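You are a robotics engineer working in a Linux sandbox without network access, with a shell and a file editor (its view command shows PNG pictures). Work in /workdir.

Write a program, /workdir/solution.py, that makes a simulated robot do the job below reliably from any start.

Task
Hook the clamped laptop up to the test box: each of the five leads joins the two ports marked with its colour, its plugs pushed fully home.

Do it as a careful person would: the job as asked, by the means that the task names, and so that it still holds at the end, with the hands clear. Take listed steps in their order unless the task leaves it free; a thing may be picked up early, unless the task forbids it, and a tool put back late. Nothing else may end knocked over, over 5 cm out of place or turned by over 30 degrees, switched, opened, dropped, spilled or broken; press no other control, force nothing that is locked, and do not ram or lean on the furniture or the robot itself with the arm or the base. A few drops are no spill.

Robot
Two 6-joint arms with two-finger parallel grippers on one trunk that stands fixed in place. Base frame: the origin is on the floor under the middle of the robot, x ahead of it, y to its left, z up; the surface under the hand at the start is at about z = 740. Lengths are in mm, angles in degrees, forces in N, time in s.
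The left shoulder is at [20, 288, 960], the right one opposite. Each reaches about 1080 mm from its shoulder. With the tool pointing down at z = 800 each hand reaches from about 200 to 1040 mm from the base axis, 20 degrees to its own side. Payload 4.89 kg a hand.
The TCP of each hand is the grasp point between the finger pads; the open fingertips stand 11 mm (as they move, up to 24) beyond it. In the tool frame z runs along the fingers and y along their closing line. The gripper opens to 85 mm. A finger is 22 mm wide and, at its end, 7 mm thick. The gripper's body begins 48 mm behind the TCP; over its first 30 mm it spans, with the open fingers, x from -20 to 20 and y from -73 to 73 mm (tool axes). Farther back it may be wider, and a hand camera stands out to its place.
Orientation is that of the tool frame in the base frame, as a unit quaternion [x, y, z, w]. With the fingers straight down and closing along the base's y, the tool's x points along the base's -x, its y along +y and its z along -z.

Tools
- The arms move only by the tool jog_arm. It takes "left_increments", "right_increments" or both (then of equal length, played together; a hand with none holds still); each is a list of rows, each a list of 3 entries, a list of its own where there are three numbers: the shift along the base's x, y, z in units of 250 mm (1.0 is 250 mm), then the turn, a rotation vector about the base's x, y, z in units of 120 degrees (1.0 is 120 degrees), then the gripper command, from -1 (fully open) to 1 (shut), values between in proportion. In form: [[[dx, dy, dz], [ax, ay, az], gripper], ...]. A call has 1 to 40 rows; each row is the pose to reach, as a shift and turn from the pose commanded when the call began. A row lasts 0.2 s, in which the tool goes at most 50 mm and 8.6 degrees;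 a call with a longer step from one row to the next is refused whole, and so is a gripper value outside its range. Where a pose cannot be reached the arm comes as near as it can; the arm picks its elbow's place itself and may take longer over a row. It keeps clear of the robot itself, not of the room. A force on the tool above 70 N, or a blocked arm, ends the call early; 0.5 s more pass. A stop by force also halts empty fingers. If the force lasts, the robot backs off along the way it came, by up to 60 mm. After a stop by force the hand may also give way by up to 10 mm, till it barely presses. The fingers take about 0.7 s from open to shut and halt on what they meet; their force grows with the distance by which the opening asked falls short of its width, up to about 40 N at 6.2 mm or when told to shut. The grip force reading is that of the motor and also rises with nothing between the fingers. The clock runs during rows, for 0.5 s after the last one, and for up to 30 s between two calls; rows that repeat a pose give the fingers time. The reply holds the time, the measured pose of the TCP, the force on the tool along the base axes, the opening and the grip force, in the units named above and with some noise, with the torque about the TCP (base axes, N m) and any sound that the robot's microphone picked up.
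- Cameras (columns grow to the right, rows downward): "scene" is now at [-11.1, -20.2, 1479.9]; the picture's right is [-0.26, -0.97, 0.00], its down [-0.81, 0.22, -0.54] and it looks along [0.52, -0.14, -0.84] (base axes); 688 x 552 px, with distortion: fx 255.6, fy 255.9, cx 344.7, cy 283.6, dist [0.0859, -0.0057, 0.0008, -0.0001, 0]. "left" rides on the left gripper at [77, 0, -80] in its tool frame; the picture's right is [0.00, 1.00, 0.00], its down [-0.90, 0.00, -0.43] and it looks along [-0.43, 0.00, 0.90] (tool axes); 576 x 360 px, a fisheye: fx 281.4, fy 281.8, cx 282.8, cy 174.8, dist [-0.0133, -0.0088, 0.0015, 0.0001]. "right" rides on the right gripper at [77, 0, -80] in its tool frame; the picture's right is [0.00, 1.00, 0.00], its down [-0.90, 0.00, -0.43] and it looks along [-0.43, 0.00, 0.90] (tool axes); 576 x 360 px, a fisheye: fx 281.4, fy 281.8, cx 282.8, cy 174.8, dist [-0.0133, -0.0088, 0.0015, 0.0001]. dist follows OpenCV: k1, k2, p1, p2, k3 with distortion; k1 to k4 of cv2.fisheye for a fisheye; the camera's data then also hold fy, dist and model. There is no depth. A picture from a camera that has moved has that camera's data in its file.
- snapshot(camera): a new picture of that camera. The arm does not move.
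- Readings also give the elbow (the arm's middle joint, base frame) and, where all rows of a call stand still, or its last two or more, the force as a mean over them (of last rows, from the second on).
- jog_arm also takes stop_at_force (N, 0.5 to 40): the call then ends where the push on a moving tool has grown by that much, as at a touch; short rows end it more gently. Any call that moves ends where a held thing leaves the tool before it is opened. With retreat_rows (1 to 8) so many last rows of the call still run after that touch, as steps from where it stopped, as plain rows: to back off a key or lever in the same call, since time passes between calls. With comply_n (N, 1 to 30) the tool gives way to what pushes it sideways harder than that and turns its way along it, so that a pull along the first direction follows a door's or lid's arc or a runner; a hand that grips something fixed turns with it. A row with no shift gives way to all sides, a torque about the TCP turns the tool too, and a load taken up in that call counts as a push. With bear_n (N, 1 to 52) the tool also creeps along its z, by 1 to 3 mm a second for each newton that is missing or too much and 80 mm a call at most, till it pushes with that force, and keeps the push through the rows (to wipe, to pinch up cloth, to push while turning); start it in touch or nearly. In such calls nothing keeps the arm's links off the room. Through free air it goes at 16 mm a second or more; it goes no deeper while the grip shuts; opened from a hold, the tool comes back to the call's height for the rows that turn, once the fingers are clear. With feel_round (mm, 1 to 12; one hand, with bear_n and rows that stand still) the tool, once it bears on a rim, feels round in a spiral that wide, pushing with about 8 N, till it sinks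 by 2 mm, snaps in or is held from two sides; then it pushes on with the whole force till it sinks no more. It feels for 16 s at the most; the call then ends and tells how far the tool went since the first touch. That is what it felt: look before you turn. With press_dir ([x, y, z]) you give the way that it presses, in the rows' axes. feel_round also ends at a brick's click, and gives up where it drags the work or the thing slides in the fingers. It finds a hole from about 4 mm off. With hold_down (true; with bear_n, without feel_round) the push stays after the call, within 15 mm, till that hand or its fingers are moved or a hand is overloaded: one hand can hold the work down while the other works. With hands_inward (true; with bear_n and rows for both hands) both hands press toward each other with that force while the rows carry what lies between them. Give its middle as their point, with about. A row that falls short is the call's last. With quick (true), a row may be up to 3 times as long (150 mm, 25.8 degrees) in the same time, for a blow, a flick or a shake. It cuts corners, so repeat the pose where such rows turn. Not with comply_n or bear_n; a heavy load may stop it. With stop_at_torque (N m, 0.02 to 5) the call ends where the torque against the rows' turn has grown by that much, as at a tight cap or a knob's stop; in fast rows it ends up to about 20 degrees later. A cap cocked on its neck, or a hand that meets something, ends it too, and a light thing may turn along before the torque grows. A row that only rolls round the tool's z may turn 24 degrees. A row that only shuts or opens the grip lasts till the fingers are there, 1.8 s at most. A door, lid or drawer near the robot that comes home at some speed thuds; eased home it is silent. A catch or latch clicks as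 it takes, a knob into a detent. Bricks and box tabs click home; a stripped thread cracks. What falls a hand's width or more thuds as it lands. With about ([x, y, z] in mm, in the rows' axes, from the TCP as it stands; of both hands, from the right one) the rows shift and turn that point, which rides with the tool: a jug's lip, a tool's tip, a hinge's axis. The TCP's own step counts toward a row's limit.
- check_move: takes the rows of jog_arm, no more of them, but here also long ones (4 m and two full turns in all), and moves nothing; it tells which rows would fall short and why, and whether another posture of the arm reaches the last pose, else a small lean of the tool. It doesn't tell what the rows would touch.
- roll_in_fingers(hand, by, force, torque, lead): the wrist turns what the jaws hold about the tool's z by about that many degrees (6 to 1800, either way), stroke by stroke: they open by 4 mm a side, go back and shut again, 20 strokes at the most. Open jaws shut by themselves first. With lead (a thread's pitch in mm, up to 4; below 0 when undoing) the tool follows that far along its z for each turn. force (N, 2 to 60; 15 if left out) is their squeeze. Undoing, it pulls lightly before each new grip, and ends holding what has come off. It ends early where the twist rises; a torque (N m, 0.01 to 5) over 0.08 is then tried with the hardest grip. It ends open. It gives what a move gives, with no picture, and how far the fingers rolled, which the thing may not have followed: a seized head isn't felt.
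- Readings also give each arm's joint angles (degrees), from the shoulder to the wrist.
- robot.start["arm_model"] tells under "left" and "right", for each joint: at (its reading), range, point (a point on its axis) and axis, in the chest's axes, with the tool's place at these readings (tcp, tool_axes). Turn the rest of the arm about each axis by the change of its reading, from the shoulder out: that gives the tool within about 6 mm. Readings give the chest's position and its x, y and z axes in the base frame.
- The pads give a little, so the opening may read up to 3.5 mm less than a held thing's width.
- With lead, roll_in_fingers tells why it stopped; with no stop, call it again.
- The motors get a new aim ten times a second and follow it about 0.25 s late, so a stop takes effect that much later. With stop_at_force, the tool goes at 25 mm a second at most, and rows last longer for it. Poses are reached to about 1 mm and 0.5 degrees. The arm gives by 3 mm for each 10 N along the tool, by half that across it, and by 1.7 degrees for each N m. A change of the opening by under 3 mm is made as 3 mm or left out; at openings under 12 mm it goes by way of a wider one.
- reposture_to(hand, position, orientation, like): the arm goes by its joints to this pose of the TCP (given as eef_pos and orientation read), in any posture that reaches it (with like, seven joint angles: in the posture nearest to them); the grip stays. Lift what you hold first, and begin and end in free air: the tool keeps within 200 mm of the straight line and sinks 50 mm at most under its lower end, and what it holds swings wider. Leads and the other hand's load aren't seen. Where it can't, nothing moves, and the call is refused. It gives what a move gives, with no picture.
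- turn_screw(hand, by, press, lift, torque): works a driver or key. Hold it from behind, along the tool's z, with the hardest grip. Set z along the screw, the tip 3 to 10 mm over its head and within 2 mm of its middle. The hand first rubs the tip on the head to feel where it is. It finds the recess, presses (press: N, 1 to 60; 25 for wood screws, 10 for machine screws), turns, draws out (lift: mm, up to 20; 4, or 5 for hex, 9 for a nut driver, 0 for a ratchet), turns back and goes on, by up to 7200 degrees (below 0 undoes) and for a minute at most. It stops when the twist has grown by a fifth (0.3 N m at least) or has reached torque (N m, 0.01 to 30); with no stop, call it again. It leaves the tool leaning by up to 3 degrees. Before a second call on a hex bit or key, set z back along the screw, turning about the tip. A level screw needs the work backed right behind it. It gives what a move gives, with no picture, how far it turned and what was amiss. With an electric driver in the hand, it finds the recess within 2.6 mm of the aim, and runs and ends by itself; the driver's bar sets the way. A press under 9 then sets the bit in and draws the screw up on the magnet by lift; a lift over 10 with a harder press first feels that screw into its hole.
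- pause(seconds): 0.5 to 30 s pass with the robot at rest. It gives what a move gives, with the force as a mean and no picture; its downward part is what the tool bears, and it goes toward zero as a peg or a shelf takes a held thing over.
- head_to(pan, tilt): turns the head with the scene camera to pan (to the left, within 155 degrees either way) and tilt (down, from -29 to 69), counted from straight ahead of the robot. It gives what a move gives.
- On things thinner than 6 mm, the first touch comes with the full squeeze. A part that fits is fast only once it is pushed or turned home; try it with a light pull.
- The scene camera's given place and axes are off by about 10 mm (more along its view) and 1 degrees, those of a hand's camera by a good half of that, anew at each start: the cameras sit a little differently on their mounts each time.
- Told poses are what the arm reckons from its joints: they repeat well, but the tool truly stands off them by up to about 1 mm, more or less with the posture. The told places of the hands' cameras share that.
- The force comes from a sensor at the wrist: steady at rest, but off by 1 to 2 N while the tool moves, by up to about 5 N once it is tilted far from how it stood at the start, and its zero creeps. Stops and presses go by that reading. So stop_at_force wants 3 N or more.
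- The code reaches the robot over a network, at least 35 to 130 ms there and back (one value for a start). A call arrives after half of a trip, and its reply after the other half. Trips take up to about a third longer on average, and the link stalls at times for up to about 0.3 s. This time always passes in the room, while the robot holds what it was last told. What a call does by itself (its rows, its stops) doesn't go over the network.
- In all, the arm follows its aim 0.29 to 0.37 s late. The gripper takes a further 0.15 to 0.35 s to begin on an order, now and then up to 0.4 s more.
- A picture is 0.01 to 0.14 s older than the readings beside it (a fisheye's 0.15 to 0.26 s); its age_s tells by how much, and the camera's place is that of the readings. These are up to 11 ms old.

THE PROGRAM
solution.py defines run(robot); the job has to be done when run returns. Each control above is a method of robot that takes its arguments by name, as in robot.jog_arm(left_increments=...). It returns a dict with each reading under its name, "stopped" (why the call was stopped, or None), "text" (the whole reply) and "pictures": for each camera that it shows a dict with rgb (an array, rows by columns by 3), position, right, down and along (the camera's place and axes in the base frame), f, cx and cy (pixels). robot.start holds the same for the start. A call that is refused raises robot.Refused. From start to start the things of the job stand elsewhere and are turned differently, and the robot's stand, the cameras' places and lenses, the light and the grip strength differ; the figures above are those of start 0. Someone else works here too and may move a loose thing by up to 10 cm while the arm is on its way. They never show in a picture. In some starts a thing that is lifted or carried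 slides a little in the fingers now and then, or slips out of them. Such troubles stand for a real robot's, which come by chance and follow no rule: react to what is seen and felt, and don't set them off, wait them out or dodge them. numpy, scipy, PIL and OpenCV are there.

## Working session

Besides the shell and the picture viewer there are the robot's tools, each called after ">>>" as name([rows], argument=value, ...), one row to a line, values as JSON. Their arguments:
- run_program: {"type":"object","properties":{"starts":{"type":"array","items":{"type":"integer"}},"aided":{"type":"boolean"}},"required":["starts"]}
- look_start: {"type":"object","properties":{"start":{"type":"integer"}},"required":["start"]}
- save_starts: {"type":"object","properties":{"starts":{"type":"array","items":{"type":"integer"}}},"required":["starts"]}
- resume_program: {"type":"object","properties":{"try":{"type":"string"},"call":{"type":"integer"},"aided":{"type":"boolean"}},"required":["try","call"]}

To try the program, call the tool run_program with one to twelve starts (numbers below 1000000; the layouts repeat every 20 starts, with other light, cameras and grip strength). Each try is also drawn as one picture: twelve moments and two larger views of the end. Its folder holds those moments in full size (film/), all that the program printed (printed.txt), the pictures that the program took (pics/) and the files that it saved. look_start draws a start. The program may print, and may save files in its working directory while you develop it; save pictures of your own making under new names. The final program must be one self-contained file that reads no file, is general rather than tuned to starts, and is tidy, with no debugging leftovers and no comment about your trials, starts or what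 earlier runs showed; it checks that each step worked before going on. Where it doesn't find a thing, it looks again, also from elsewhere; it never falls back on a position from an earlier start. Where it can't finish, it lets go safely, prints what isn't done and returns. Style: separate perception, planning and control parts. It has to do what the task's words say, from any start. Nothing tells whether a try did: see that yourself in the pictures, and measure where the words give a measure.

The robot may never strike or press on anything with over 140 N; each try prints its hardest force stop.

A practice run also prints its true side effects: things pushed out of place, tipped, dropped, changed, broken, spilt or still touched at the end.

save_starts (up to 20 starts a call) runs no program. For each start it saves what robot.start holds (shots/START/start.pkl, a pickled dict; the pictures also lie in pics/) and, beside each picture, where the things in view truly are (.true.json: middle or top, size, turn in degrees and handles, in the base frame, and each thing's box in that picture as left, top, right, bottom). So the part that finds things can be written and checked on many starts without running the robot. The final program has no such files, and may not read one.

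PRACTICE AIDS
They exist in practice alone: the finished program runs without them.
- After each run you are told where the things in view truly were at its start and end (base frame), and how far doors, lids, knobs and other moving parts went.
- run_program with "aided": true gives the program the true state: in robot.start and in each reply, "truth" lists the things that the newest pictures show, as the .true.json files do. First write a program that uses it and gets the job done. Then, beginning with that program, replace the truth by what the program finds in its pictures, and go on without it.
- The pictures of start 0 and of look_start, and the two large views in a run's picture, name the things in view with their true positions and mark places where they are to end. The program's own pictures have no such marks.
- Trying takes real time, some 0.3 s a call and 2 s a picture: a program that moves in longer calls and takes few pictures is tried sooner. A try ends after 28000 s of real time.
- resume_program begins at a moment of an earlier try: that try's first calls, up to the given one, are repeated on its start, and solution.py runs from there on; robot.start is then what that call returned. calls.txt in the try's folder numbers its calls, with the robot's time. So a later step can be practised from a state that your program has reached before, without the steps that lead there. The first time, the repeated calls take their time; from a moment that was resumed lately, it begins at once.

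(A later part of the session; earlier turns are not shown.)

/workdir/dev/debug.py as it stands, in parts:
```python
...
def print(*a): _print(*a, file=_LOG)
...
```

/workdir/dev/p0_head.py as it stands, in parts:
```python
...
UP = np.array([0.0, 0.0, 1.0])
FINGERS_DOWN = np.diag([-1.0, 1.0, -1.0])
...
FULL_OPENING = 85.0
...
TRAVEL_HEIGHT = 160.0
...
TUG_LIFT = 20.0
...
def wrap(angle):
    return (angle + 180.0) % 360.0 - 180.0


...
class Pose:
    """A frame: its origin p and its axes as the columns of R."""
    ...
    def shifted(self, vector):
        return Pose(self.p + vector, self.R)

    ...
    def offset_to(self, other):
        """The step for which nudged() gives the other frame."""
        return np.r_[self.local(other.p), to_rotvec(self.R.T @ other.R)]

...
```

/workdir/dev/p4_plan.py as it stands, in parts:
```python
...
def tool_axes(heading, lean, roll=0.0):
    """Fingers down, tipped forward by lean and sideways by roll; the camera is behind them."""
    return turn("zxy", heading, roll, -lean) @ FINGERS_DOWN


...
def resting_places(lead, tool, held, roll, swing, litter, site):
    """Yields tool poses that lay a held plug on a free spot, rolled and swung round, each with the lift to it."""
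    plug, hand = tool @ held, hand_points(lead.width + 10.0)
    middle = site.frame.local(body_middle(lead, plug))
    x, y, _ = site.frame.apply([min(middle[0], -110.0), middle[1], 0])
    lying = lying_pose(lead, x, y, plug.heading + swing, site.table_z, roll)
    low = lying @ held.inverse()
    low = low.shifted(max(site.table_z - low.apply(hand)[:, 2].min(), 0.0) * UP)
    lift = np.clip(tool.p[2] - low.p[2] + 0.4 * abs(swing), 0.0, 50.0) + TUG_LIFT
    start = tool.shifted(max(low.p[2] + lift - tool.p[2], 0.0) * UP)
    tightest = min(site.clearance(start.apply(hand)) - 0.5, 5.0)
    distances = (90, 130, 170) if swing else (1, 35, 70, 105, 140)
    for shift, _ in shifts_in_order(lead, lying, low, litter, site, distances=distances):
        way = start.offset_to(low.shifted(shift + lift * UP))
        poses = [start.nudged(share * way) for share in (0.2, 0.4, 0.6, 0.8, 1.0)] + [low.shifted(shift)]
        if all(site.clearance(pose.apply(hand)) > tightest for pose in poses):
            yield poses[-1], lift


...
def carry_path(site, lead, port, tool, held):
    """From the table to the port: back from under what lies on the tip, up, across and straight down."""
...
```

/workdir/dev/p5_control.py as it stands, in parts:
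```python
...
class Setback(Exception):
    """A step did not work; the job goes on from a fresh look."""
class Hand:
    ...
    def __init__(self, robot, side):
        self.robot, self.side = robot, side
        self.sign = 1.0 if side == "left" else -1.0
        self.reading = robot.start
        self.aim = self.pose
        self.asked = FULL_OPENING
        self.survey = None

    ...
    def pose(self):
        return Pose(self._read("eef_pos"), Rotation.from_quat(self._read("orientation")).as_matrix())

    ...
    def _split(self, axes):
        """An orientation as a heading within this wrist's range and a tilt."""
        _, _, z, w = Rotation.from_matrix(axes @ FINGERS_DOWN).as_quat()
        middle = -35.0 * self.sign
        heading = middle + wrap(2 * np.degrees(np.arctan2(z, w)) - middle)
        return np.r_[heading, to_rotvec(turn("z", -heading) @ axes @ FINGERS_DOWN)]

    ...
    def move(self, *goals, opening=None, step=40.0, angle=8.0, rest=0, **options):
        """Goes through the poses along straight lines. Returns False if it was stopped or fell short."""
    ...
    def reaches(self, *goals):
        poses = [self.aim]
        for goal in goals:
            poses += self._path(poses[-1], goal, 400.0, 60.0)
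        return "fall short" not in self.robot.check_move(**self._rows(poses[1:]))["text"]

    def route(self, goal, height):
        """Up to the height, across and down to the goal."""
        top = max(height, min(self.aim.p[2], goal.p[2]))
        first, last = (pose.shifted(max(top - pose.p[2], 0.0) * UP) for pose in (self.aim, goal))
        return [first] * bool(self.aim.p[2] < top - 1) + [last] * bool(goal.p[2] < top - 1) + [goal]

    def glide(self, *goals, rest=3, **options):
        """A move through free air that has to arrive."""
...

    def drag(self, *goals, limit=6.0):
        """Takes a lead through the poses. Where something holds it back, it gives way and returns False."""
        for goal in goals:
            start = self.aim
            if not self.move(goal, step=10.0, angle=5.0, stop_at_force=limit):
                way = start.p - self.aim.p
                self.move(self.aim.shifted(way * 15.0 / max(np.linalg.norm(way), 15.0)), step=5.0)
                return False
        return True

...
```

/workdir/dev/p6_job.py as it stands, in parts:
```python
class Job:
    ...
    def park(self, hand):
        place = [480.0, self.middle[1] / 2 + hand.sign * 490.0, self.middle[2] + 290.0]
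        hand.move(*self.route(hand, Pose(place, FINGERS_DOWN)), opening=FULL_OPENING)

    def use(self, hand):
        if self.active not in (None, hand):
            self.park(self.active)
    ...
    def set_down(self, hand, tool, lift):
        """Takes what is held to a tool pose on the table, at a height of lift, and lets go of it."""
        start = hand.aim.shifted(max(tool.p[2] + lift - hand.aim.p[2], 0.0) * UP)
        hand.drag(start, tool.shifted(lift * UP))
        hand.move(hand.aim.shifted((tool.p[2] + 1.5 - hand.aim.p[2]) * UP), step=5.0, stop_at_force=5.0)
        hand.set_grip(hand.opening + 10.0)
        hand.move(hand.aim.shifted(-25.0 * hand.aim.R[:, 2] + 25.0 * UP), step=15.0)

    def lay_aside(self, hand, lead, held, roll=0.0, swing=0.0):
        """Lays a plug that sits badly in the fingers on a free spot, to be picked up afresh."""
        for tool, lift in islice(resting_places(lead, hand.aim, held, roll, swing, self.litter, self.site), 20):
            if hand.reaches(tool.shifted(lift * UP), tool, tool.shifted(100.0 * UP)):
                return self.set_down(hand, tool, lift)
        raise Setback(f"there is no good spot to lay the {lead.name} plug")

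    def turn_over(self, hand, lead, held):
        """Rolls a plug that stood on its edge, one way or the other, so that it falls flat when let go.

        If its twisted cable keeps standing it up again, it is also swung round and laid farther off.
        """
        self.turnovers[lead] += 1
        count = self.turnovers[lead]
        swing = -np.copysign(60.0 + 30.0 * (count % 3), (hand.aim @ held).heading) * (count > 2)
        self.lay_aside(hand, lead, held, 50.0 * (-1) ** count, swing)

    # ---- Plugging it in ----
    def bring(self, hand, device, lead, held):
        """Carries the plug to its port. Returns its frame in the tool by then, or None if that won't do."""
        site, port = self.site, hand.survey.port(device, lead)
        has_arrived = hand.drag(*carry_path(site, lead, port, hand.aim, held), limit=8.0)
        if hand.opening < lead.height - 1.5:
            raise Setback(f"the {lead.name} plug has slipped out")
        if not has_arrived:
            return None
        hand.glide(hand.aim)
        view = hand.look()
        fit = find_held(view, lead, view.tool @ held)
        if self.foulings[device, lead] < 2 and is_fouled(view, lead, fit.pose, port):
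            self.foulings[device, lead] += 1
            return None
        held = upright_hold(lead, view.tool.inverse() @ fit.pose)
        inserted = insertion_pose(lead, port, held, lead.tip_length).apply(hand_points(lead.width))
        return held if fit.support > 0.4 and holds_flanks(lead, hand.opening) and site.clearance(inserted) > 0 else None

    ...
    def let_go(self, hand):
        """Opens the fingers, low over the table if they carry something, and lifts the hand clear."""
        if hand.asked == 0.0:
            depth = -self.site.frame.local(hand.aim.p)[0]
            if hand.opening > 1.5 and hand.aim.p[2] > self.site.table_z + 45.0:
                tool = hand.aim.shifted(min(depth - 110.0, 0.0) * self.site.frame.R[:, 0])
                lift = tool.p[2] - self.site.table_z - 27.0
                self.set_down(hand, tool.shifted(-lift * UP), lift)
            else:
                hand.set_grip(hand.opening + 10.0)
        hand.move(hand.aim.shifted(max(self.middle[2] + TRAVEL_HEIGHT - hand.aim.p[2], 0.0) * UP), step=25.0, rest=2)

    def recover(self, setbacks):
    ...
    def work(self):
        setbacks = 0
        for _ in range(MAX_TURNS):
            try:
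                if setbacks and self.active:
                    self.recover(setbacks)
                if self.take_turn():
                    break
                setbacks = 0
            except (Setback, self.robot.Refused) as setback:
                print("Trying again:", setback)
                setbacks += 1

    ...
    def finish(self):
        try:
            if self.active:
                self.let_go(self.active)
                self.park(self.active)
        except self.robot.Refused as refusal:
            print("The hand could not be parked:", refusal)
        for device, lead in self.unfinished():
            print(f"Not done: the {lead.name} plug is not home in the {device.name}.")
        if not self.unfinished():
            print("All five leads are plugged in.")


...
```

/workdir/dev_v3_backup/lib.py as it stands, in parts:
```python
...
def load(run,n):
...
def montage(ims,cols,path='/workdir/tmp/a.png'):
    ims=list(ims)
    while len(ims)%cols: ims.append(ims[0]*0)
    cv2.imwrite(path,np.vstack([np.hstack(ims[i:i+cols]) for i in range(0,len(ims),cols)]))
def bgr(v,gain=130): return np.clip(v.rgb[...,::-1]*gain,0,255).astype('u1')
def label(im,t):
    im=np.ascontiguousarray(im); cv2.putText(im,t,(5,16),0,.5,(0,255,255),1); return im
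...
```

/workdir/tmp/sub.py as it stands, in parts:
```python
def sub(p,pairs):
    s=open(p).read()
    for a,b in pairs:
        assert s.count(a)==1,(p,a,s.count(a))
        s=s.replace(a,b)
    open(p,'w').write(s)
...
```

```bash
cd /workdir && sed -n 18,60p dev/p0_head.py; for d in runs/01[0-3]_start*; do python - $d <<'P'
import sys,re
t=open(sys.argv[1]+'/log.txt').read()
r=[(m[0][0],round(float(m[1]))) for m in re.findall(r'fit_lying (\w+) -> Fit\(\[.*?\]\[\s*\S+\s+\S+\s+(\S+?)\s*\]',t) if m[0] in('red','blue','yellow') and abs(float(m[1]))>15]
if r: print(sys.argv[1],r[:12])
P
done; grep -h -A8 "press_home" runs/01*/log.txt | grep -E "press_home| op " | awk '/press_home/{print $4,$5;n=0} / op /{if(n++==1)print "   op",$(NF-1),$NF}' | paste - - | sort | head -20
```

```text
from scipy.spatial import cKDTree
from scipy.spatial.transform import Rotation
from scipy.special import erf

# =============================================================================
# Geometry and the shapes of the things
# =============================================================================

UP = np.array([0.0, 0.0, 1.0])
FINGERS_DOWN = np.diag([-1.0, 1.0, -1.0])
NOMINAL_TABLE_Z = 740.0
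PORT_HEIGHT = 42.0
RELIEF_LENGTH = 10.0
CAMERA_IN_TOOL = np.array([77.0, 0.0, -80.0])
CAMERA_TILT = 25.5
FULL_OPENING = 85.0
PAD_HALF_WIDTH = 11.0
PAD_THICKNESS = 7.0
TABLE_HALF_WIDTH = 560.0

LYING_SPREAD = (4, 4, 1, 4, 3, 8)
PILED_SPREAD = (3, 3, 3, 14, 7, 6)
HELD_SPREAD = (0.7, 1.5, 0.5, 2, 2, 2)
SLID_SPREAD = (5, 1.5, 5, 2, 15, 2)
SEATED_SPREAD = (6, 0.7, 0.3, 2, 2, 2)

TRACE_STEP = 4.0
LEAD_LENGTH = 640.0
SURE_SUPPORT = 0.68

GRASP_LEAN = 13.0
TRAVEL_HEIGHT = 160.0
CARRY_HEIGHT = 112.0
TUG_LIFT = 20.0
TUG_COST = 25.0
LITTER_COST = 2.0
NEAREST_EASY_X = 340.0
SLACK_RADIUS = 430.0
SLACK_LENGTH = 540.0
SLACK_LOOP = 490.0
HOME_GAP = 0.8
LOOSE_GAP = 2.0
MAX_PUSH = 52.0
runs/013_start12 [('b', 89)]
runs/013_start3 [('b', 90), ('b', 90), ('b', 87)]
runs/013_start7 [('r', 59), ('r', 69), ('r', 65), ('r', 63), ('r', 73), ('r', 69), ('r', 100), ('r', 77), ('r', 86), ('r', 94), ('r', 95), ('r', 92)]
 	laptop black
 	laptop yellow
   op 6.7 36.7	 
   op 7.4 15.9	0.51] 
   op 7.9 36.6	0.48] 
   op 7.9 36.9	0.08] 
   op 8.0 37.9	 
   op 8.2 41.9	 
0.62] 	blue [
0.63] 	laptop yellow
2.06] 	red [605.3
4.72] 	blue [604.5
black [604.6	   op 7.6 36.9
black [605.1	   op 7.2 36.7
laptop blue	   op 8.0 37.0
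laptop yellow	   op 8.0 32.4
red [	   op 7.2 38.3
red [605.3	   op 6.6 41.8Traceback (most recent call last):
  File "<stdin>", line 2, in <module>
FileNotFoundError: [Errno 2] No such file or directory: 'runs/010_start0/log.txt'
Traceback (most recent call last):
  File "<stdin>", line 2, in <module>
FileNotFoundError: [Errno 2] No such file or directory: 'runs/011_start0/log.txt'
Traceback (most recent call last):
  File "<stdin>", line 2, in <module>
FileNotFoundError: [Errno 2] No such file or directory: 'runs/011_start1/log.txt'
Traceback (most recent call last):
  File "<stdin>", line 2, in <module>
FileNotFoundError: [Errno 2] No such file or directory: 'runs/011_start12/log.txt'
Traceback (most recent call last):
  File "<stdin>", line 2, in <module>
FileNotFoundError: [Errno 2] No such file or directory: 'runs/011_start3/log.txt'
```

```bash
cd /workdir && cat dev/p2_plugs.py | sed -n 1,203p
```

```text
# ---- Plugs -------------------------------------------------------------------

def ring(x, diameter, count=20):
    angles = np.linspace(0, 2 * np.pi, count, endpoint=False)
    return np.c_[np.full(count, x), np.cos(angles) * diameter / 2, np.sin(angles) * diameter / 2]


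def plug_parts(lead):
    """Corner points of the convex parts of a plug: body, strain relief, start of the cable."""
    if lead.is_round:
        body = np.vstack([ring(0, lead.width - 1.2), ring(-0.6, lead.width),
                          ring(0.6 - lead.length, lead.width), ring(-lead.length, lead.width - 1.2)])
    else:
        half = np.array([lead.length, lead.width, lead.height]) / 2
        signs = box_corners((-1, 1), (-1, 1), (-1, 1))
        body = np.vstack([signs * (half - 0.7 * (1 - axis)) for axis in np.eye(3)]) - [half[0], 0, 0]
    end = -lead.length - RELIEF_LENGTH
    return (body, np.vstack([ring(-lead.length, lead.relief[0], 12), ring(end, lead.relief[1], 12)]),
            np.vstack([ring(end + 1, lead.cable + 1, 8), ring(end - 12, lead.cable + 3, 8)]))


def plug_outline(view, lead, pose):
    """Points of the plug on its outline in a picture, with the outline's outward normals."""
    parts = plug_parts(lead)
    pixels = [view.project(pose.apply(part)).astype(np.float32) for part in parts]
    orders = [cv2.convexHull(p, returnPoints=False).ravel() for p in pixels]
    points, normals = [], []
    for i in (0, 1):
        ends, corners = pixels[i][orders[i]], parts[i][orders[i]]
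        ends, corners = np.vstack([ends, ends[:1]]), np.vstack([corners, corners[:1]])
        sides = np.diff(ends, axis=0)
        run = np.r_[0, np.cumsum(np.linalg.norm(sides, axis=1))]
        for at in np.arange(0.7, run[-1], 1.5):
            k = np.searchsorted(run, at) - 1
            share = (at - run[k]) / (run[k + 1] - run[k])
            pixel = ends[k] + share * sides[k]
            if all(cv2.pointPolygonTest(pixels[j][orders[j]], (float(pixel[0]), float(pixel[1])), True) < -1.5
                   for j in range(3) if j != i):
                normal = np.array([sides[k, 1], -sides[k, 0]]) / (run[k + 1] - run[k])
                points.append(corners[k] + share * (corners[k + 1] - corners[k]))
                normals.append(normal * np.sign(normal @ (pixel - ends.mean(0))))
    return np.reshape(points, (-1, 3)), np.reshape(normals, (-1, 2))


def find_edges(view, lead, pixels, normals, reach):
    """How far along each normal the plug's colour ends, and how sure that is (0 to 1)."""
    step = 0.5
    along = np.arange(-reach - 3, reach + 3.1, step)
    lines = pixels[:, None] + along[None, :, None] * normals[:, None]
    tint, like = (read_pixels(image, lines) for image in (view.tint(lead), view.likeness(lead)))
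    fall = -gaussian_filter1d(tint, 1.2, axis=1, order=1, mode="nearest") / step
    inner, outer = np.roll(like, 4, 1), np.roll(like, -5, 1)
    if lead is BLACK:
        sure = np.clip(fall / 0.07, 0, 1) * np.clip(1.6 + 2.0 * np.roll(tint, 4, 1), 0, 1)
        sure *= read_pixels(view.clear, lines + 1.5 * normals[:, None]) > 0.5
    else:
        sure = np.clip(fall / 0.04, 0, 1) * np.clip(inner * (1.25 - outer), 0, 1)
    peak = (fall >= np.roll(fall, 1, 1)) & (fall > np.roll(fall, -1, 1)) & (np.abs(along) <= reach)
    merit = peak * sure * np.sqrt(np.maximum(fall, 0)) / (1 + (along / reach) ** 2)
    rows, best = np.arange(len(pixels)), np.clip(merit.argmax(1), 1, len(along) - 2)
    before, here, after = (fall[rows, best + k] for k in (-1, 0, 1))
    offsets = along[best] + step * (after - before) / np.maximum(2 * (2 * here - before - after), 1e-9)
    inside = np.all((pixels > 4) & (pixels < view.size - 5), axis=1)
    return np.clip(offsets, -reach, reach), sure[rows, best] * (merit[rows, best] > 0) * inside


@dataclass
class Fit:
    """A plug's pose, and the share of its outline that the pictures bear out."""
    pose: Pose
    support: float


def outline_errors(view, lead, pose, reach):
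    """For each outline point: how it follows the pose's six axes, its error, and how sure that is.

    A seventh column stands for the shade next to the pads, which pulls an edge inward.
    """
    points, normals = plug_outline(view, lead, pose)
    if len(points) < 8:
        return np.zeros((30, 7)), np.zeros(30), np.zeros(30)
    pixels = view.project(pose.apply(points))
    offsets, sure = find_edges(view, lead, pixels, normals, reach)
    shaded = read_pixels(view.clear, (pixels + 2.5 * normals)[None])[0] < 0.5
    slopes = [((view.project(pose.nudged(0.1 * axis).apply(points)) - pixels) * normals).sum(1) / 0.1
              for axis in np.eye(6)]
    keep = ~shaded if lead is BLACK and shaded.mean() < 0.9 else np.ones_like(shaded)
    return np.column_stack([*slopes, -1.0 * shaded])[keep], offsets[keep], sure[keep]


def fit_plug(views, lead, start, spread, reach=6.0, prior=None):
    """Fits the plug's outline to pictures. spread: how far it may lie from the prior, per axis."""
    pose, prior, support = start, prior or start, 0.0
    stiffness = np.r_[spread, 0.6] ** -2.0
    for span in (reach, reach, 0.7 * reach, 0.5 * reach, 2.5, 2.0, 1.8, 1.8):
        errors = [outline_errors(view, lead, pose, max(span, 1.8)) for view in views]
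        slopes, offsets, sure = (np.concatenate(column) for column in zip(*errors))
        scale, step = max(0.4 * span, 0.5), np.zeros(7)
        for _ in range(4):
            weight = sure / (1 + ((offsets - slopes @ step) / scale) ** 2) / (3.0 * scale) ** 2
            step = np.linalg.solve(slopes.T @ (slopes * weight[:, None]) + np.diag(stiffness),
                                   slopes.T @ (weight * offsets) + np.r_[pose.offset_to(prior), 0.6] * stiffness)
        pose = pose.nudged(step[:6])
        support = np.mean((sure > 0.3) & (np.abs(offsets - slopes @ step) < 0.9))
    return Fit(pose, support)


def lying_pose(lead, x, y, heading, table_z, roll=0.0):
    """Frame of a plug that lies on the table with the middle of its body at x, y."""
    sine, cosine = abs(np.sin(np.radians(roll))), abs(np.cos(np.radians(roll)))
    height = lead.height if lead.is_round else lead.height * cosine + lead.width * sine
    return Pose([x, y, table_z + height / 2], turn("zx", heading, roll)) @ Pose([lead.length / 2, 0, 0])


def body_middle(lead, pose):
    return pose.apply([-lead.length / 2, 0, 0])


def overlaps(lead, pose, other):
    """Whether the other plug would lie on the body or the strain relief of the first."""
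    ahead, side, _ = (body_middle(lead, other) - body_middle(lead, pose)) @ turn("z", pose.heading)
    return -1.2 < ahead / lead.length < 0.8 and abs(side) < 0.8 * lead.width


def plug_roll(lead, pose):
    """How far a plug is rolled from lying flat, from -90 to 90; either face may be up."""
    return 0.0 if lead.is_round else wrap(2 * np.degrees(np.arctan2(pose.R[2, 1], pose.R[2, 2]))) / 2


@lru_cache(maxsize=None)
def plug_kernels(length, width, heading, step):
    """Averaging kernels over a lying plug: body, cable's start, left and right flank, tip."""
    axis = np.arange(-round(36 / step), round(36 / step) + 1) * step
    x, y = np.meshgrid(axis, axis, indexing="ij")
    ahead, side = direction(heading), direction(heading + 90)
    a, s = x * ahead[0] + y * ahead[1], x * side[0] + y * side[1]
    half, wide = length / 2, width / 2

    def strip(a0, a1, s0, s1):
        weight = (np.clip(np.minimum(a - a0, a1 - a) / step + 0.5, 0, 1)
                  * np.clip(np.minimum(s - s0, s1 - s) / step + 0.5, 0, 1))
        return (weight / weight.sum()).astype(np.float32).ravel()

    return (strip(1 - half, half - 1, 0.5 - wide, wide - 0.5), strip(-half - 17, -half - 3, -1.8, 1.8),
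            strip(-half - 15, half, wide + 2.5, wide + 6.5), strip(-half - 15, half, -wide - 6.5, -wide - 2.5),
            strip(half + 3, half + 12, -4, 4))


def spot_plugs(view, lead, plane, xs, ys, allowed):
    """Likely lying plugs in a patch of the table, best first, as (score, frame)."""
    grid = plane_grid(plane.shifted(0.65 * lead.height * UP), xs, ys)
    step = xs[1] - xs[0]
    clear = view.sample(view.clear, grid)
    like = view.sample(view.likeness(lead), grid) * clear
    others = view.sample(view.other_colours(lead), grid)
    filled = np.maximum(like, 0.7 * others * cv2.dilate(like, np.ones((int(9 / step) | 1,) * 2)))
    rows, cols = np.nonzero((cv2.blur(filled, (int(8 / step) | 1,) * 2) > 0.6) & allowed(grid))
    if not len(rows):
        return []
    pad = round(36 / step)
    images = np.pad(filled, pad), np.pad(np.maximum(like, 0.5 * (1 - clear)), pad, constant_values=0.5)
    windows = [sliding_window_view(image, (2 * pad + 1,) * 2)[rows, cols].reshape(len(rows), -1) for image in images]
    postures = np.array(list(product(range(0, 360, 6), (0,) if lead.is_round else (0, 90))))
    kernels = np.array([plug_kernels(lead.length, lead.height if roll else lead.width, heading, step)
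                        for heading, roll in postures])
    body, cable = (windows[0] @ kernels[:, k].T for k in (0, 1))
    left, right, tip = (windows[1] @ kernels[:, k].T for k in (2, 3, 4))
    scores = (body - 0.4 * (1 - cable) - 0.6 * np.minimum(left, right) - 0.2 * np.maximum(left, right) - 0.8 * tip
              - 0.12 * (postures[:, 1] > 0))
    first = scores.argmax(1)
    second = np.where(np.abs(wrap(postures[:, 0] - postures[first, :1])) > 100, scores, -1.0).argmax(1)
    cells, choices, places = np.tile(np.arange(len(rows)), 2), np.r_[first, second], grid[rows, cols]
    found = []
    for k in np.argsort(-scores[cells, choices]):
        score, (heading, roll), place = scores[cells[k], choices[k]], postures[choices[k]], places[cells[k]]
        if score < 0.45 or len(found) == 16:
            break
        if all(np.linalg.norm(place - other) > 9.0 or abs(wrap(heading - way)) > 90 for _, other, way, _ in found):
            found.append((score, place, heading, roll))
    return [(score, lying_pose(lead, *place[:2], heading + plane.heading, plane.p[2], roll))
            for score, place, heading, roll in found]


def plug_evidence(view, lead, pose):
    """What else speaks for a lying plug: leads that cover its body, and the shine of its metal tip."""
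    half = (lead.height if abs(plug_roll(lead, pose)) > 45 else lead.width) / 2 - 1.5
    body = plane_grid(pose.levelled(pose.p[2] + 0.2 * lead.height),
                      np.linspace(2 - lead.length, -2, 12), np.linspace(-half, half, 5))
    tip = plane_grid(pose.levelled(pose.p[2]), np.linspace(3, lead.tip_length - 1, 6), np.linspace(-1.2, 1.2, 3))
    shine = np.clip(view.sample(view.grey, tip).max(), 0.5, 1.4) - 1.2
    return 0.3 * view.sample(view.other_colours(lead), body).mean() + 0.15 * shine


def fit_lying(views, lead, pose, table_z):
    """A loose plug's frame from two pictures; it may lie rolled or on top of something."""
    best = fit_plug(views, lead, pose, PILED_SPREAD, reach=5.0)
    if best.support < 0.75:
        x, y, _ = body_middle(lead, pose)
        for roll, lift in product((0,) if lead.is_round else (0, -45, 45, 90), (0.0, 5.0, 11.0)):
            fit = fit_plug(views, lead, lying_pose(lead, x, y, pose.heading, table_z + lift, roll), PILED_SPREAD)
            best = fit if fit.support > best.support + 0.03 else best
    return best
```

```bash
cd /workdir && cat tmp/sub.py && python - <<'P'
import sys; sys.path.insert(0,'tmp')
from sub import *
sub('dev/p5_control.py','''        middle = -35.0 * self.sign
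        heading = middle + wrap(2 * np.degrees(np.arctan2(z, w)) - middle)
''','''        heading = self.easy_heading + wrap(2 * np.degrees(np.arctan2(z, w)) - self.easy_heading)
''')
sub('dev/p5_control.py','''        self.reading = robot.start
''','''        self.easy_heading = -35.0 * self.sign
        self.reading = robot.start
''')
sub('dev/p5_control.py','''    def drag(self, *goals, limit=6.0):
        """Takes a lead through the poses. Where something holds it back, it gives way and returns False."""
        for goal in goals:
            start = self.aim
            if not self.move(goal, step=10.0, angle=5.0, stop_at_force=limit):
''','''    def rise(self, height):
        """Goes straight up to the height. A tilt of the wrist that keeps it from there is undone on the way."""
        top = self.aim.shifted(max(height - self.aim.p[2], 0.0) * UP)
        if not self.reaches(top):
            upright = tool_axes(self._split(self.aim.R)[0], 0.0)
            self.move(Pose(self.aim.p + 20.0 * UP, upright), angle=5.0, stop_at_force=10.0)
            top = Pose(top.p, self.aim.R)
        self.move(top, step=25.0)

    def drag(self, *goals, limit=6.0):
        """Takes a lead through the poses. Where something holds it back, it gives way and returns False."""
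        for goal in goals:
            start = self.aim
            self.move(goal, step=10.0, angle=5.0, stop_at_force=limit)
            if self.reading["stopped"] or np.linalg.norm(self.aim.offset_to(goal)) > 25.0:
''')
sub('dev/p6_job.py','''        place = [480.0, self.middle[1] / 2 + hand.sign * 490.0, self.middle[2] + 290.0]
        hand.move(*self.route(hand, Pose(place, FINGERS_DOWN)), opening=FULL_OPENING)
''','''        place = [480.0, self.middle[1] / 2 + hand.sign * 490.0, self.middle[2] + 290.0]
        hand.move(*self.route(hand, Pose(place, FINGERS_DOWN)), opening=FULL_OPENING)
        if np.linalg.norm(hand.pose.p - place) > 100.0:
            raise Setback(f"the {hand.side} hand did not get out of the way")
''')
sub('dev/p6_job.py','''        hand.move(hand.aim.shifted(-25.0 * hand.aim.R[:, 2] + 25.0 * UP), step=15.0)

    def lay_aside(self, hand, lead, held, roll=0.0, swing=0.0):
        """Lays a plug that sits badly in the fingers on a free spot, to be picked up afresh."""
        for tool, lift in islice(resting_places(lead, hand.aim, held, roll, swing, self.litter, self.site), 20):
            if hand.reaches(tool.shifted(lift * UP), tool, tool.shifted(100.0 * UP)):
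''','''        hand.move(hand.aim.shifted(-25.0 * hand.aim.R[:, 2] + 25.0 * UP), step=15.0)
        hand.rise(self.site.table_z + TRAVEL_HEIGHT)

    def lay_aside(self, hand, lead, held, roll=0.0, swing=0.0):
        """Lays a plug that sits badly in the fingers on a free spot, to be picked up afresh."""
        for tool, lift in islice(resting_places(lead, hand.aim, held, roll, swing, self.litter, self.site), 20):
            if hand.reaches(tool.shifted(lift * UP), tool, tool.shifted(100.0 * UP)):
''')
sub('dev/p6_job.py','''        swing = -np.copysign(60.0 + 30.0 * (count % 3), (hand.aim @ held).heading) * (count > 2)
        self.lay_aside(hand, lead, held, 50.0 * (-1) ** count, swing)
''','''        tipping = np.degrees(np.arctan2(lead.height, lead.width))
        swing = np.copysign(80.0, wrap(hand.easy_heading - (hand.aim @ held).heading)) * (count > 2)
        self.lay_aside(hand, lead, held, (tipping + 14.0) * (-1) ** count, swing)
''')
sub('dev/p6_job.py','''        has_arrived = hand.drag(*carry_path(site, lead, port, hand.aim, held), limit=8.0)
''','''        path = carry_path(site, lead, port, hand.aim, held)
        has_arrived = hand.drag(*path, limit=8.0)
''')
sub('dev/p6_job.py','''        hand.glide(hand.aim)
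''','''        hand.glide(path[-1])
''')
sub('dev/p6_job.py','''        hand.move(hand.aim.shifted(max(self.middle[2] + TRAVEL_HEIGHT - hand.aim.p[2], 0.0) * UP), step=25.0, rest=2)
''','''        hand.rise(self.middle[2] + TRAVEL_HEIGHT)
''')
sub('dev/p6_job.py','''        except self.robot.Refused as refusal:
            print("The hand could not be parked:", refusal)
''','''        except (Setback, self.robot.Refused) as setback:
            print("The hand could not be parked:", setback)
''')
sub('dev/p4_plan.py','''    lift = np.clip(tool.p[2] - low.p[2] + 0.4 * abs(swing), 0.0, 50.0) + TUG_LIFT
''','''    lift = np.clip(tool.p[2] - low.p[2], 0.0, 50.0) + TUG_LIFT + abs(swing)
''')
P
sed -n 60,94p dev/p0_head.py; cat dev/p3_table.py
```

```text
def sub(p,pairs):
    s=open(p).read()
    for a,b in pairs:
        assert s.count(a)==1,(p,a,s.count(a))
        s=s.replace(a,b)
    open(p,'w').write(s)
def between(p,a,b):
    s=open(p).read(); i=s.index(a); return s[i:s.index(b,i)]
MAX_PUSH = 52.0
MAX_TURNS = 50
SURVEY_VIEWS = ((210, 30, 22, 0), (210, -30, 22, 0), (160, 0, 25, 20), (160, 0, 25, -20), (190, 0, 38, 0),
                (180, 20, 32, -10), (180, -20, 32, 10))
OVERVIEW_PLACES = ((-85, 0), (-170, 170), (-170, -170), (20, 0))
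PORT_VIEWS = ((0, 0, 0), (25, -10, 0), (-25, -10, 0), (0, -25, 0))
ENTRY_SHIFTS = ((0, 0), (0, -1.2), (0, 1.2), (1.0, 0), (-1.0, 0), (1.0, -1.5), (-1.0, -1.5), (1.0, 1.5), (-1.0, 1.5))


def turn(axes, *angles):
    """Rotation matrix from intrinsic turns about the named axes."""
    angles = angles if len(angles) > 1 else angles[0]
    return Rotation.from_euler(axes.upper(), angles, degrees=True).as_matrix()


def from_rotvec(vector):
    return Rotation.from_rotvec(vector, degrees=True).as_matrix()


def to_rotvec(matrix):
    return Rotation.from_matrix(matrix).as_rotvec(degrees=True)


def wrap(angle):
    return (angle + 180.0) % 360.0 - 180.0


def direction(heading):
    return np.array([np.cos(np.radians(heading)), np.sin(np.radians(heading)), 0.0])


def unit(vectors):
    return vectors / np.linalg.norm(vectors, axis=-1, keepdims=True)


# ---- The table with its leads ------------------------------------------------

class Site:
    """The fixed things and the plugs already seated. Its frame lies on the table between the devices."""

    def __init__(self, survey, edge):
        self.survey, self.edge = survey, edge
        self.seated = set()
        left, right = (survey.frames[device].p for device in DEVICES)
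        heading = np.degrees(np.arctan2(right[0] - left[0], left[1] - right[1]))
        self.frame = Pose((left + right) / 2 - PORT_HEIGHT * UP, turn("z", heading))
        self.table_z = self.frame.p[2]

    @property
    def blocks(self):
        return ([block for device in DEVICES for block in device_blocks(device, self.survey.frames[device])]
                + [seated_block(lead, self.survey.port(device, lead)) for device, lead in self.seated])

    def open_ports(self, lead):
        return [device for device in DEVICES if (device, lead) not in self.seated]

    def clearance(self, points):
        return min(block.distance(points).min() for block in self.blocks)

    def in_sight(self, view, points):
        """Whether the picture shows each point, past the hand and the fixed things."""
        visible = view.sample(view.clear, points) > 0.5
        for block in self.blocks:
            visible &= ~block.hides(view.pose.p, points)
        return visible

    def on_table(self, points, margin=0.0):
        local = self.frame.local(points)
        return (local[..., 0] > margin - self.edge) & (np.abs(local[..., 1]) < TABLE_HALF_WIDTH - margin)


def find_plugs(view, lead, site, plane, xs, ys):
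    """The loose plugs of a lead that a picture shows in a patch of the table, best first."""
    def allowed(grid):
        return site.in_sight(view, grid) & site.on_table(grid, 4.0 if lead is BLACK else -20.0)

    fits = []
    for score, pose in spot_plugs(view, lead, plane, xs, ys, allowed):
        fit = fit_plug([view], lead, pose, LYING_SPREAD, reach=4.0)
        fits.append(Fit(fit.pose, (score + fit.support) / 2 + plug_evidence(view, lead, fit.pose)))
    plugs = []
    for fit in sorted(fits, key=lambda fit: -fit.support):
        if fit.support > 0.45 and not any(overlaps(lead, plug.pose, fit.pose) for plug in plugs):
            plugs.append(fit)
    return plugs


def trace_cable(view, lead, pose, site, length=220.0):
    """Level frames along a plug's cable as the picture shows it, TRACE_STEP apart, each facing the plug."""
    height = site.table_z + lead.cable / 2 + 1.0
    sight = pose.apply([-lead.length - RELIEF_LENGTH, 0, 0]) - view.pose.p
    frame = Pose(view.pose.p + sight * (height - view.pose.p[2]) / sight[2], turn("z", pose.heading))
    blur = 1.5 * view.focal[0] / np.linalg.norm(sight)
    ridge = cv2.GaussianBlur(view.likeness(lead) * view.clear, (0, 0), blur)
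    cover = np.max([view.likeness(other) for other in LEADS], 0)
    bends = np.arange(-36.0, 36.1, 3.0)
    rays = -np.arange(3.0, 13.0)[:, None] * np.array([direction(bend) for bend in bends])[:, None]
    frames, last_seen, doubt = [], 0, 0.0
    while len(frames) * TRACE_STEP < length and doubt < 24.0:
        scores = view.sample(ridge, frame.apply(rays)).mean(1) - 0.1 * (bends / 30.0) ** 2
        frame = frame @ Pose(R=turn("z", bends[scores.argmax()])) @ Pose([-TRACE_STEP, 0, 0])
        frames.append(frame)
        point = frame.p[None, None]
        in_sight = site.in_sight(view, point).all()
        if in_sight and view.sample(ridge, point).max() > 0.4:
            last_seen, doubt = len(frames), 0.0
        else:
            doubt += TRACE_STEP * (1.0 if in_sight and view.sample(cover, point).max() < 0.5 else 0.4)
    return frames[:last_seen]


def guess_free_end(view, lead, port, site):
    """Where the cable of a seated plug goes out of sight, as a plug's frame, or None."""
    trace = [frame for frame in trace_cable(view, lead, port, site, LEAD_LENGTH) if site.on_table(frame.p, 10.0)]
    if len(trace) < 30:
        return None
    end = trace[-3] @ Pose([-lead.length - RELIEF_LENGTH, 0, 0], turn("z", 180))
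    return end.levelled(site.table_z + lead.height / 2)


@dataclass
class Litter:
    """The points of the table that leads cover, the area of each, and whose they are."""
    points: np.ndarray
    owners: np.ndarray
    area: float

    def _less(self, lead, covered):
        keep = ~(covered & np.isin(self.owners, [LEADS.index(lead), LEADS.index(BLACK)]))
        return Litter(self.points[keep], self.owners[keep], self.area)

    def apart_from(self, lead, pose, trace):
        """What is left when a plug and its traced cable, as seen in another picture, are taken away."""
        spine = [pose.apply([-back, 0, 0]) for back in range(0, 44, 4)] + [frame.p for frame in trace]
        return self._less(lead, cKDTree(spine).query(self.points)[0] < lead.width / 2 + 6.0)

    def without(self, view, lead, pose, trace):
        """What is left when a plug and its traced cable, as seen in the same picture, are taken away."""
        own = np.zeros(view.size[::-1], np.uint8)
        parts = [pose.apply(part) for part in plug_parts(lead)[:2]]
        parts += [frame.apply(box_corners((-TRACE_STEP, 2 * TRACE_STEP), (-4, 4), (0,))) for frame in trace]
        for part in parts:
            cv2.fillConvexPoly(own, cv2.convexHull(np.round(view.project(part)).astype(np.int32)), 1)
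        pixels = np.clip(np.round(view.project(self.points)), 0, view.size - 1).astype(int)
        return self._less(lead, cv2.dilate(own, np.ones((5, 5)))[pixels[:, 1], pixels[:, 0]] > 0)


def find_litter(view, site, plane, xs, ys, raised=()):
    """The leads on a patch of the table. Those that hang from a port may also be at the raised heights."""
    layers = np.zeros((len(LEADS), len(xs), len(ys)))
    for height in (*raised, 3.0):
        grid = plane_grid(plane.shifted(height * UP), xs, ys)
        in_sight = site.in_sight(view, grid) & site.on_table(grid, 8.0)
        for layer, lead in zip(layers, LEADS):
            if height not in raised or len(site.open_ports(lead)) < len(DEVICES):
                like = view.sample(view.likeness(lead), grid) * (0.9 if lead is BLACK else 1.0)
                np.maximum(layer, like * in_sight, out=layer)
    taken = layers.max(0) > 0.6
    return Litter(grid[taken], layers.argmax(0)[taken], (xs[1] - xs[0]) ** 2)


def find_held(view, lead, expected):
    """The plug between the fingers; it may have slid from where it is expected."""
    steady = fit_plug([view], lead, expected, HELD_SPREAD, reach=4.0)
    starts = ((0, 0, 0), (0, -4, 0), (0, 4, 0), (-5, 0, 0), (5, 0, 0), (0, 2, -15), (0, -2, 15))
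    best = max((fit_plug([view], lead, expected.nudged([x, 0, z, 0, pitch, 0]), SLID_SPREAD, reach=8.0)
                for x, z, pitch in starts), key=lambda fit: fit.support)
    return best if best.support > steady.support + (0.3 if lead is BLACK else 0.13) else steady


def is_fouled(view, lead, pose, port):
    """Whether another lead's cable runs between a held plug and the port ahead of it."""
    first, last = pose.apply([2.0, 0, lead.height / 2]), port.apply([0, 0, lead.height / 2 + 2.0])
    strip = np.linspace(first, last, 24)[:, None] + np.linspace(-3.0, 3.0, 5)[:, None] * port.R[:, 1]
    return view.sample(view.other_colours(lead), strip).max(0).mean() > 0.9


def seated_gap(view, lead, port):
    """Gap between a port and the body of the plug in it, or None if it shows no plug."""
    fits = [fit_plug([view], lead, port @ Pose([-gap, 0, 0]), SEATED_SPREAD, reach=4.0) for gap in (0, 5, 10)]
    best = max(fits, key=lambda fit: fit.support)
    return lead.sunk - port.local(best.pose.p)[0] if best.support > 0.45 else None

Traceback (most recent call last):
  File "<stdin>", line 3, in <module>
TypeError: sub() takes 2 positional arguments but 3 were given
```

```bash
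cd /workdir && cat >> tmp/sub.py <<'P'
def s1(p,a,b): sub(p,[(a,b)])
P
python - <<'P'
import sys; sys.path.insert(0,'tmp')
from sub import *
s1('dev/p5_control.py','''        middle = -35.0 * self.sign
        heading = middle + wrap(2 * np.degrees(np.arctan2(z, w)) - middle)
''','''        heading = self.easy_heading + wrap(2 * np.degrees(np.arctan2(z, w)) - self.easy_heading)
''')
s1('dev/p5_control.py','''        self.reading = robot.start
''','''        self.easy_heading = -35.0 * self.sign
        self.reading = robot.start
''')
s1('dev/p5_control.py','''    def drag(self, *goals, limit=6.0):
        """Takes a lead through the poses. Where something holds it back, it gives way and returns False."""
        for goal in goals:
            start = self.aim
            if not self.move(goal, step=10.0, angle=5.0, stop_at_force=limit):
''','''    def rise(self, height):
        """Goes straight up to the height. A tilt of the wrist that keeps it from there is undone on the way."""
        top = self.aim.shifted(max(height - self.aim.p[2], 0.0) * UP)
        if not self.reaches(top):
            upright = tool_axes(self._split(self.aim.R)[0], 0.0)
            self.move(Pose(self.aim.p + 20.0 * UP, upright), angle=5.0, stop_at_force=10.0)
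            top = Pose(top.p, self.aim.R)
        self.move(top, step=25.0)

    def drag(self, *goals, limit=6.0):
        """Takes a lead through the poses. Where something holds it back, it gives way and returns False."""
        for goal in goals:
            start = self.aim
            self.move(goal, step=10.0, angle=5.0, stop_at_force=limit)
            if self.reading["stopped"] or np.linalg.norm(self.aim.offset_to(goal)) > 25.0:
''')
s1('dev/p6_job.py','''        hand.move(*self.route(hand, Pose(place, FINGERS_DOWN)), opening=FULL_OPENING)
''','''        hand.move(*self.route(hand, Pose(place, FINGERS_DOWN)), opening=FULL_OPENING)
        if np.linalg.norm(hand.pose.p - place) > 100.0:
            raise Setback(f"the {hand.side} hand did not get out of the way")
''')
s1('dev/p6_job.py','''        hand.move(hand.aim.shifted(-25.0 * hand.aim.R[:, 2] + 25.0 * UP), step=15.0)
''','''        hand.move(hand.aim.shifted(-25.0 * hand.aim.R[:, 2] + 25.0 * UP), step=15.0)
        hand.rise(self.site.table_z + TRAVEL_HEIGHT)
''')
s1('dev/p6_job.py','''        swing = -np.copysign(60.0 + 30.0 * (count % 3), (hand.aim @ held).heading) * (count > 2)
        self.lay_aside(hand, lead, held, 50.0 * (-1) ** count, swing)
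''','''        tipping = np.degrees(np.arctan2(lead.height, lead.width))
        swing = np.copysign(80.0, wrap(hand.easy_heading - (hand.aim @ held).heading)) * (count > 2)
        self.lay_aside(hand, lead, held, (tipping + 14.0) * (-1) ** count, swing)
''')
s1('dev/p6_job.py','''        has_arrived = hand.drag(*carry_path(site, lead, port, hand.aim, held), limit=8.0)
''','''        path = carry_path(site, lead, port, hand.aim, held)
        has_arrived = hand.drag(*path, limit=8.0)
''')
s1('dev/p6_job.py','''        hand.glide(hand.aim)
''','''        hand.glide(path[-1])
''')
s1('dev/p6_job.py','''        hand.move(hand.aim.shifted(max(self.middle[2] + TRAVEL_HEIGHT - hand.aim.p[2], 0.0) * UP), step=25.0, rest=2)
''','''        hand.rise(self.middle[2] + TRAVEL_HEIGHT)
''')
s1('dev/p6_job.py','''        except self.robot.Refused as refusal:
            print("The hand could not be parked:", refusal)
''','''        except (Setback, self.robot.Refused) as setback:
            print("The hand could not be parked:", setback)
''')
s1('dev/p4_plan.py','''    lift = np.clip(tool.p[2] - low.p[2] + 0.4 * abs(swing), 0.0, 50.0) + TUG_LIFT
''','''    lift = np.clip(tool.p[2] - low.p[2], 0.0, 50.0) + TUG_LIFT + abs(swing)
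''')
P
./build.sh runs/013_start7/v084.pkl
```

```text
1951 solution.py# resume at call 516
```

>>> resume_program(try="runs/013_start7", call=516, aided=true)

```text
start 7: the program ran to its end; ended at 2685 s after 1131 calls; force stops 0; side effects: none; picture: runs/016_start7/film.png
truly, at the start (base frame, mm): black power lead middle [366.0, -394.0, 743.0]; black power plug middle [396.0, -240.0, 745.0], turned -7.0 degrees; black power plug middle [364.0, -234.0, 745.0], turned -6.0 degrees; yellow network lead middle [606.0, 178.0, 743.0]; yellow network plug middle [600.0, 13.0, 746.0], turned 149.0 degrees; yellow network plug middle [559.0, 38.0, 746.0], turned 149.0 degrees; blue video lead middle [470.0, -273.0, 743.0]; blue video plug middle [578.0, -155.0, 745.0], turned -34.0 degrees; blue video plug middle [538.0, -129.0, 745.0], turned -34.0 degrees; red data lead middle [463.0, 23.0, 744.0]; red data plug middle [380.0, -114.0, 744.0], turned 140.0 degrees; red data plug middle [343.0, -83.0, 744.0], turned 140.0 degrees; green sound lead middle [469.0, 80.0, 742.0]; green sound plug middle [482.0, -83.0, 745.0], turned 175.0 degrees; green sound plug middle [434.0, -79.0, 745.0], turned 176.0 degrees
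truly, at the end (base frame, mm): black power lead middle [513.0, -39.0, 759.0]; black power plug middle [640.0, -179.0, 782.0], turned -91.0 degrees; black power plug middle [639.0, 151.0, 782.0], turned -89.0 degrees; yellow network lead middle [497.0, -25.0, 757.0]; yellow network plug middle [642.0, 113.0, 782.0], turned -89.0 degrees; yellow network plug middle [642.0, -139.0, 782.0], turned -92.0 degrees; blue video lead middle [517.0, -112.0, 758.0]; blue video plug middle [639.0, -299.0, 782.0], turned -91.0 degrees; blue video plug middle [639.0, 75.0, 782.0], turned -89.0 degrees; red data lead middle [475.0, -121.0, 773.0]; red data plug middle [540.0, -63.0, 749.0], turned -123.0 degrees; red data plug middle [639.0, -219.0, 782.0], turned -91.0 degrees; green sound lead middle [507.0, -108.0, 765.0]; green sound plug middle [643.0, -1.0, 782.0], turned -90.0 degrees; green sound plug middle [643.0, -260.0, 782.0], turned -90.0 degrees
left: [[laptop, red]] turns 44 tugs 7
```

```bash
cd /workdir && grep -E "fit_lying red|lay_aside|set_down|Trying|plug_in  ->" runs/016_start7/log.txt | sed -E 's/\[[ -]*1[0-9]\.[0-9 ]+-?0\. +2[0-9.]+ ?\]\[[^]]*\]//' | cut -c1-110 | head -90
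```

```text
   fit_lying red -> Fit([ 357.3 -120.4  749.2][174.    0.2  62.6] 0.98)
#13 lay_aside right red  -41.98 -0.00
Trying again: there is no good spot to lay the red plug
   fit_lying red -> Fit([ 357.4 -122.4  749.1][176.    0.5  63.7] 0.99)
#50 lay_aside right red  41.98 -0.00
#51 set_down right [ 372.5 -144.6  771.9][-12.8   9.7 137.3] 20.00
   fit_lying red -> Fit([ 355.8 -161.8  748.5][-176.6    0.3   69. ] 1.00)
#71 lay_aside right red  -41.98 -80.00
#82 set_down right [336.2 -41.8 771.9][ -67.7    9.8 -137.3] 100.00
   fit_lying red -> Fit([351.1 -17.2 748.4][96.4  0.1 68.7] 1.00)
#101 lay_aside right red  41.98 -80.00
#102 set_down right [367.4  42.  771.9][-172.3    9.6  137.3] 100.00
   fit_lying red -> Fit([378.6  72.4 747.9][39.8  0.3 92.1] 0.88)
#121 lay_aside right red  -41.98 -80.00
#122 set_down right [471.3 158.7 771.9][ 148.5    9.9 -137.2] 100.00
#143 set_down left [342.9  65.5 763.6][-172.8   -0.1 -179.7] 20.00
   fit_lying red -> Fit([399.2  72.  748.5][11.  -0.6 73.4] 0.98)
#170 lay_aside left red  41.98 -80.00
#171 set_down left [340.8 -98.2 771.9][102.5   9.3 137.3] 100.00
#203 set_down right [ 371.8 -237.8  763.6][ -63.2    0.1 -179.9] 20.00
#226 set_down left [ 387.6 -228.3  768.6][ 77.7  24.4 169. ] 20.00
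   fit_lying red -> Fit([ 389.  -228.2  748.2][-121.3    4.9   89.4] 0.94)
#245 lay_aside left red  -41.98 80.00
#246 set_down left [ 441.1 -279.3  772.1][ 149.1   11.4 -137. ] 100.00
   fit_lying red -> Fit([ 424.9 -260.8  748.9][-89.9   6.3  64.7] 0.87)
#273 lay_aside left red  41.98 80.00
#279 set_down left [ 352.5 -145.8  771.9][161.2   9.8 137.3] 100.00
#310 set_down left [ 375.3 -174.4  763.6][ 126.     0.1 -179.8] 20.00
#349 set_down right [ 337.9 -218.4  763.6][-149.9    0.1  179.9] 20.00
#372 set_down right [ 352.8 -184.1  763.6][-143.3    0.4  180. ] 20.00
   plug_in  -> True
   plug_in  -> True
   fit_lying red -> Fit([ 405.5 -210.8  745.7][-30.1   3.4  -0.2] 0.65)
Trying again: the fingers did not close on the red plug
   fit_lying red -> Fit([ 405.3 -208.9  745.4][-29.5   3.9  -0.3] 0.70)
Trying again: the fingers did not close on the red plug
#495 set_down right [370.9 -47.4 763.6][ 110.     0.3 -179.8] 20.00
   fit_lying red -> Fit([ 378.4 -119.1  750.4][-89.4   5.8 -78.5] 0.69)
#515 lay_aside left red [-23.   -0.   24.7][180. -15. 180.] -41.98 80.00
#516 set_down left [ 351.  -178.6  772. ][-179.5   11.1 -137. ] 100.00
   fit_lying red -> Fit([ 394.1 -160.9  745.8][13.9  1.4  2. ] 0.68)
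   plug_in  -> False
#597 lay_aside right red 
#598 set_down right [556.9 -65.4 766.7][179.4  13.2 180. ] 70.00
   fit_lying red -> Fit([560.9 -70.9 746.7][-30.5   4.4   1.9] 0.84)
#618 lay_aside left red  -0.95
#619 set_down left [541.  -59.8 765.4][ 149.7   13.4 -179. ] 22.46
   fit_lying red -> Fit([557.2 -70.5 747.1][-30.1   5.    2. ] 0.83)
#664 lay_aside left red  -0.98
#665 set_down left [540.6 -59.4 765.4][ 150.1   13.8 -179. ] 22.84
   fit_lying red -> Fit([556.6 -69.8 744.5][-30.    3.9   3. ] 0.81)
#685 lay_aside right red  -1.50
#686 set_down right [539.8 -58.5 765.6][ 150.3   13.7 -178.5] 20.00
   fit_lying red -> Fit([555.4 -68.8 745.6][-29.3   4.1   0.5] 0.81)
#705 lay_aside right red  -0.25
#706 set_down right [538.6 -58.2 765.2][ 150.7   13.5 -179.7] 20.00
   fit_lying red -> Fit([554.1 -68.2 747.2][-28.9   3.9   2.4] 0.84)
#726 lay_aside left red  -1.20
#727 set_down left [537.3 -57.4 765.5][ 151.4   13.7 -178.8] 22.56
   fit_lying red -> Fit([553.6 -68.  747.1][-29.6   3.4   0.7] 0.82)
#746 lay_aside left red  -0.34
#747 set_down left [536.8 -57.2 765.2][ 150.5   13.7 -179.7] 22.70
   fit_lying red -> Fit([554.3 -67.4 744.7][-28.9   3.7  -0.2] 0.79)
#767 lay_aside right red  0.08
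#768 set_down right [537.4 -56.9 765.1][151.2  13.9 179.9] 20.00
   fit_lying red -> Fit([553.1 -66.3 745.6][-28.8   4.   -1.6] 0.80)
#795 lay_aside right red  0.78
#796 set_down right [535.  -57.3 765.4][150.9  13.9 179.2] 20.00
   fit_lying red -> Fit([550.7 -67.5 746.7][-29.6   3.9   1.7] 0.78)
#816 lay_aside left red  -0.84
#817 set_down left [533.1 -58.2 765.4][ 150.6   13.8 -179.1] 20.33
   fit_lying red -> Fit([548.7 -68.2 746.9][-29.5   4.9   1.7] 0.83)
#836 lay_aside left red  -0.86
#837 set_down left [532.  -58.6 765.4][ 150.8   13.6 -179.1] 22.82
   fit_lying red -> Fit([549.3 -68.8 745.3][-29.2   3.9  -1.1] 0.81)
#857 lay_aside right red  0.57
#858 set_down right [532.4 -59.9 765.3][150.3  14.2 179.4] 20.00
   fit_lying red -> Fit([549.  -68.6 745.6][-28.8   3.5   0.4] 0.80)
#877 lay_aside right red  -0.21
#878 set_down right [531.1 -59.8 765.1][ 151.4   13.6 -179.8] 20.15
   fit_lying red -> Fit([548.  -70.  747.3][-28.7   4.    2.6] 0.79)
#898 lay_aside left red  -1.32
#899 set_down left [531.1 -60.4 765.5][ 151.6   13.9 -178.6] 22.69
   fit_lying red -> Fit([547.2 -71.  747.2][-29.4   3.8   2.1] 0.84)
#926 lay_aside left red  -1.04
#927 set_down left [530.4 -61.3 765.4][ 150.9   13.8 -178.9] 22.65
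   fit_lying red -> Fit([547.6 -71.6 745. ][-28.8   4.2  -0.4] 0.81)
#947 lay_aside right red  0.18
#948 set_down right [530.1 -62.3 765.2][151.1  13.8 179.8] 20.05
   fit_lying red -> Fit([546.9 -72.  746. ][-28.7   4.2  -2.2] 0.81)
```

```bash
cd /workdir && grep -A0 -E "examine  -> .*red" runs/016_start7/log.txt | cut -c1-90 | head -22 | awk '{print $3}' | tr -d '[v,' | tr '\n' ' '; grep -B3 "pinch  -> True" runs/016_start7/log.txt | grep -E "op [0-9.]+ (3|4)[0-9]" | awk '{print $1,$(NF-1)}' | tr '\n' ';'; python - <<'P'
import sys; sys.path.insert(0,'/workdir/dev')
from lib import *
import pickle,glob,re
t=open('runs/016_start7/log.txt').read()
ids=[int(x) for x in re.findall(r'examine  -> \[v(\d+), Move\(red',t)]
ims=[]
for i in ids[2:14]+ids[-9:-6]:
    v=load('runs/016_start7',i); im=bgr(v)[::-1,::-1]
    ims.append(label(cv2.resize(im[90:330,150:440],None,fx=1.05,fy=1.05,interpolation=cv2.INTER_CUBIC),f'{i} {v.tag}'))
montage(ims,5)
P
```

```text
1  4  7  10  13  16  20  26  29  31  36  #13 9.2;#50 8.8;#71 8.8;#101 9.2;#121 9.2;#143 2.4;#170 8.8;#203 3.1;#226 8.8;#245 8.8;#273 9.2;#310 1.9;#349 2.9;#392 9.6;#426 9.6;#495 1.9;#515 8.8;#539 16.1;#618 17.6;#664 17.6;#685 17.6;#705 17.6;#726 17.6;#746 17.6;#767 17.6;#795 17.6;#816 17.6;#836 17.6;#857 17.6;#877 17.6;#898 17.6;#926 17.6;#947 17.6;#967 17.6;#987 17.6;#1008 17.6;#1028 17.6;#1056 17.2;#1076 17.6;#1096 17.6;#1117 17.6;
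```

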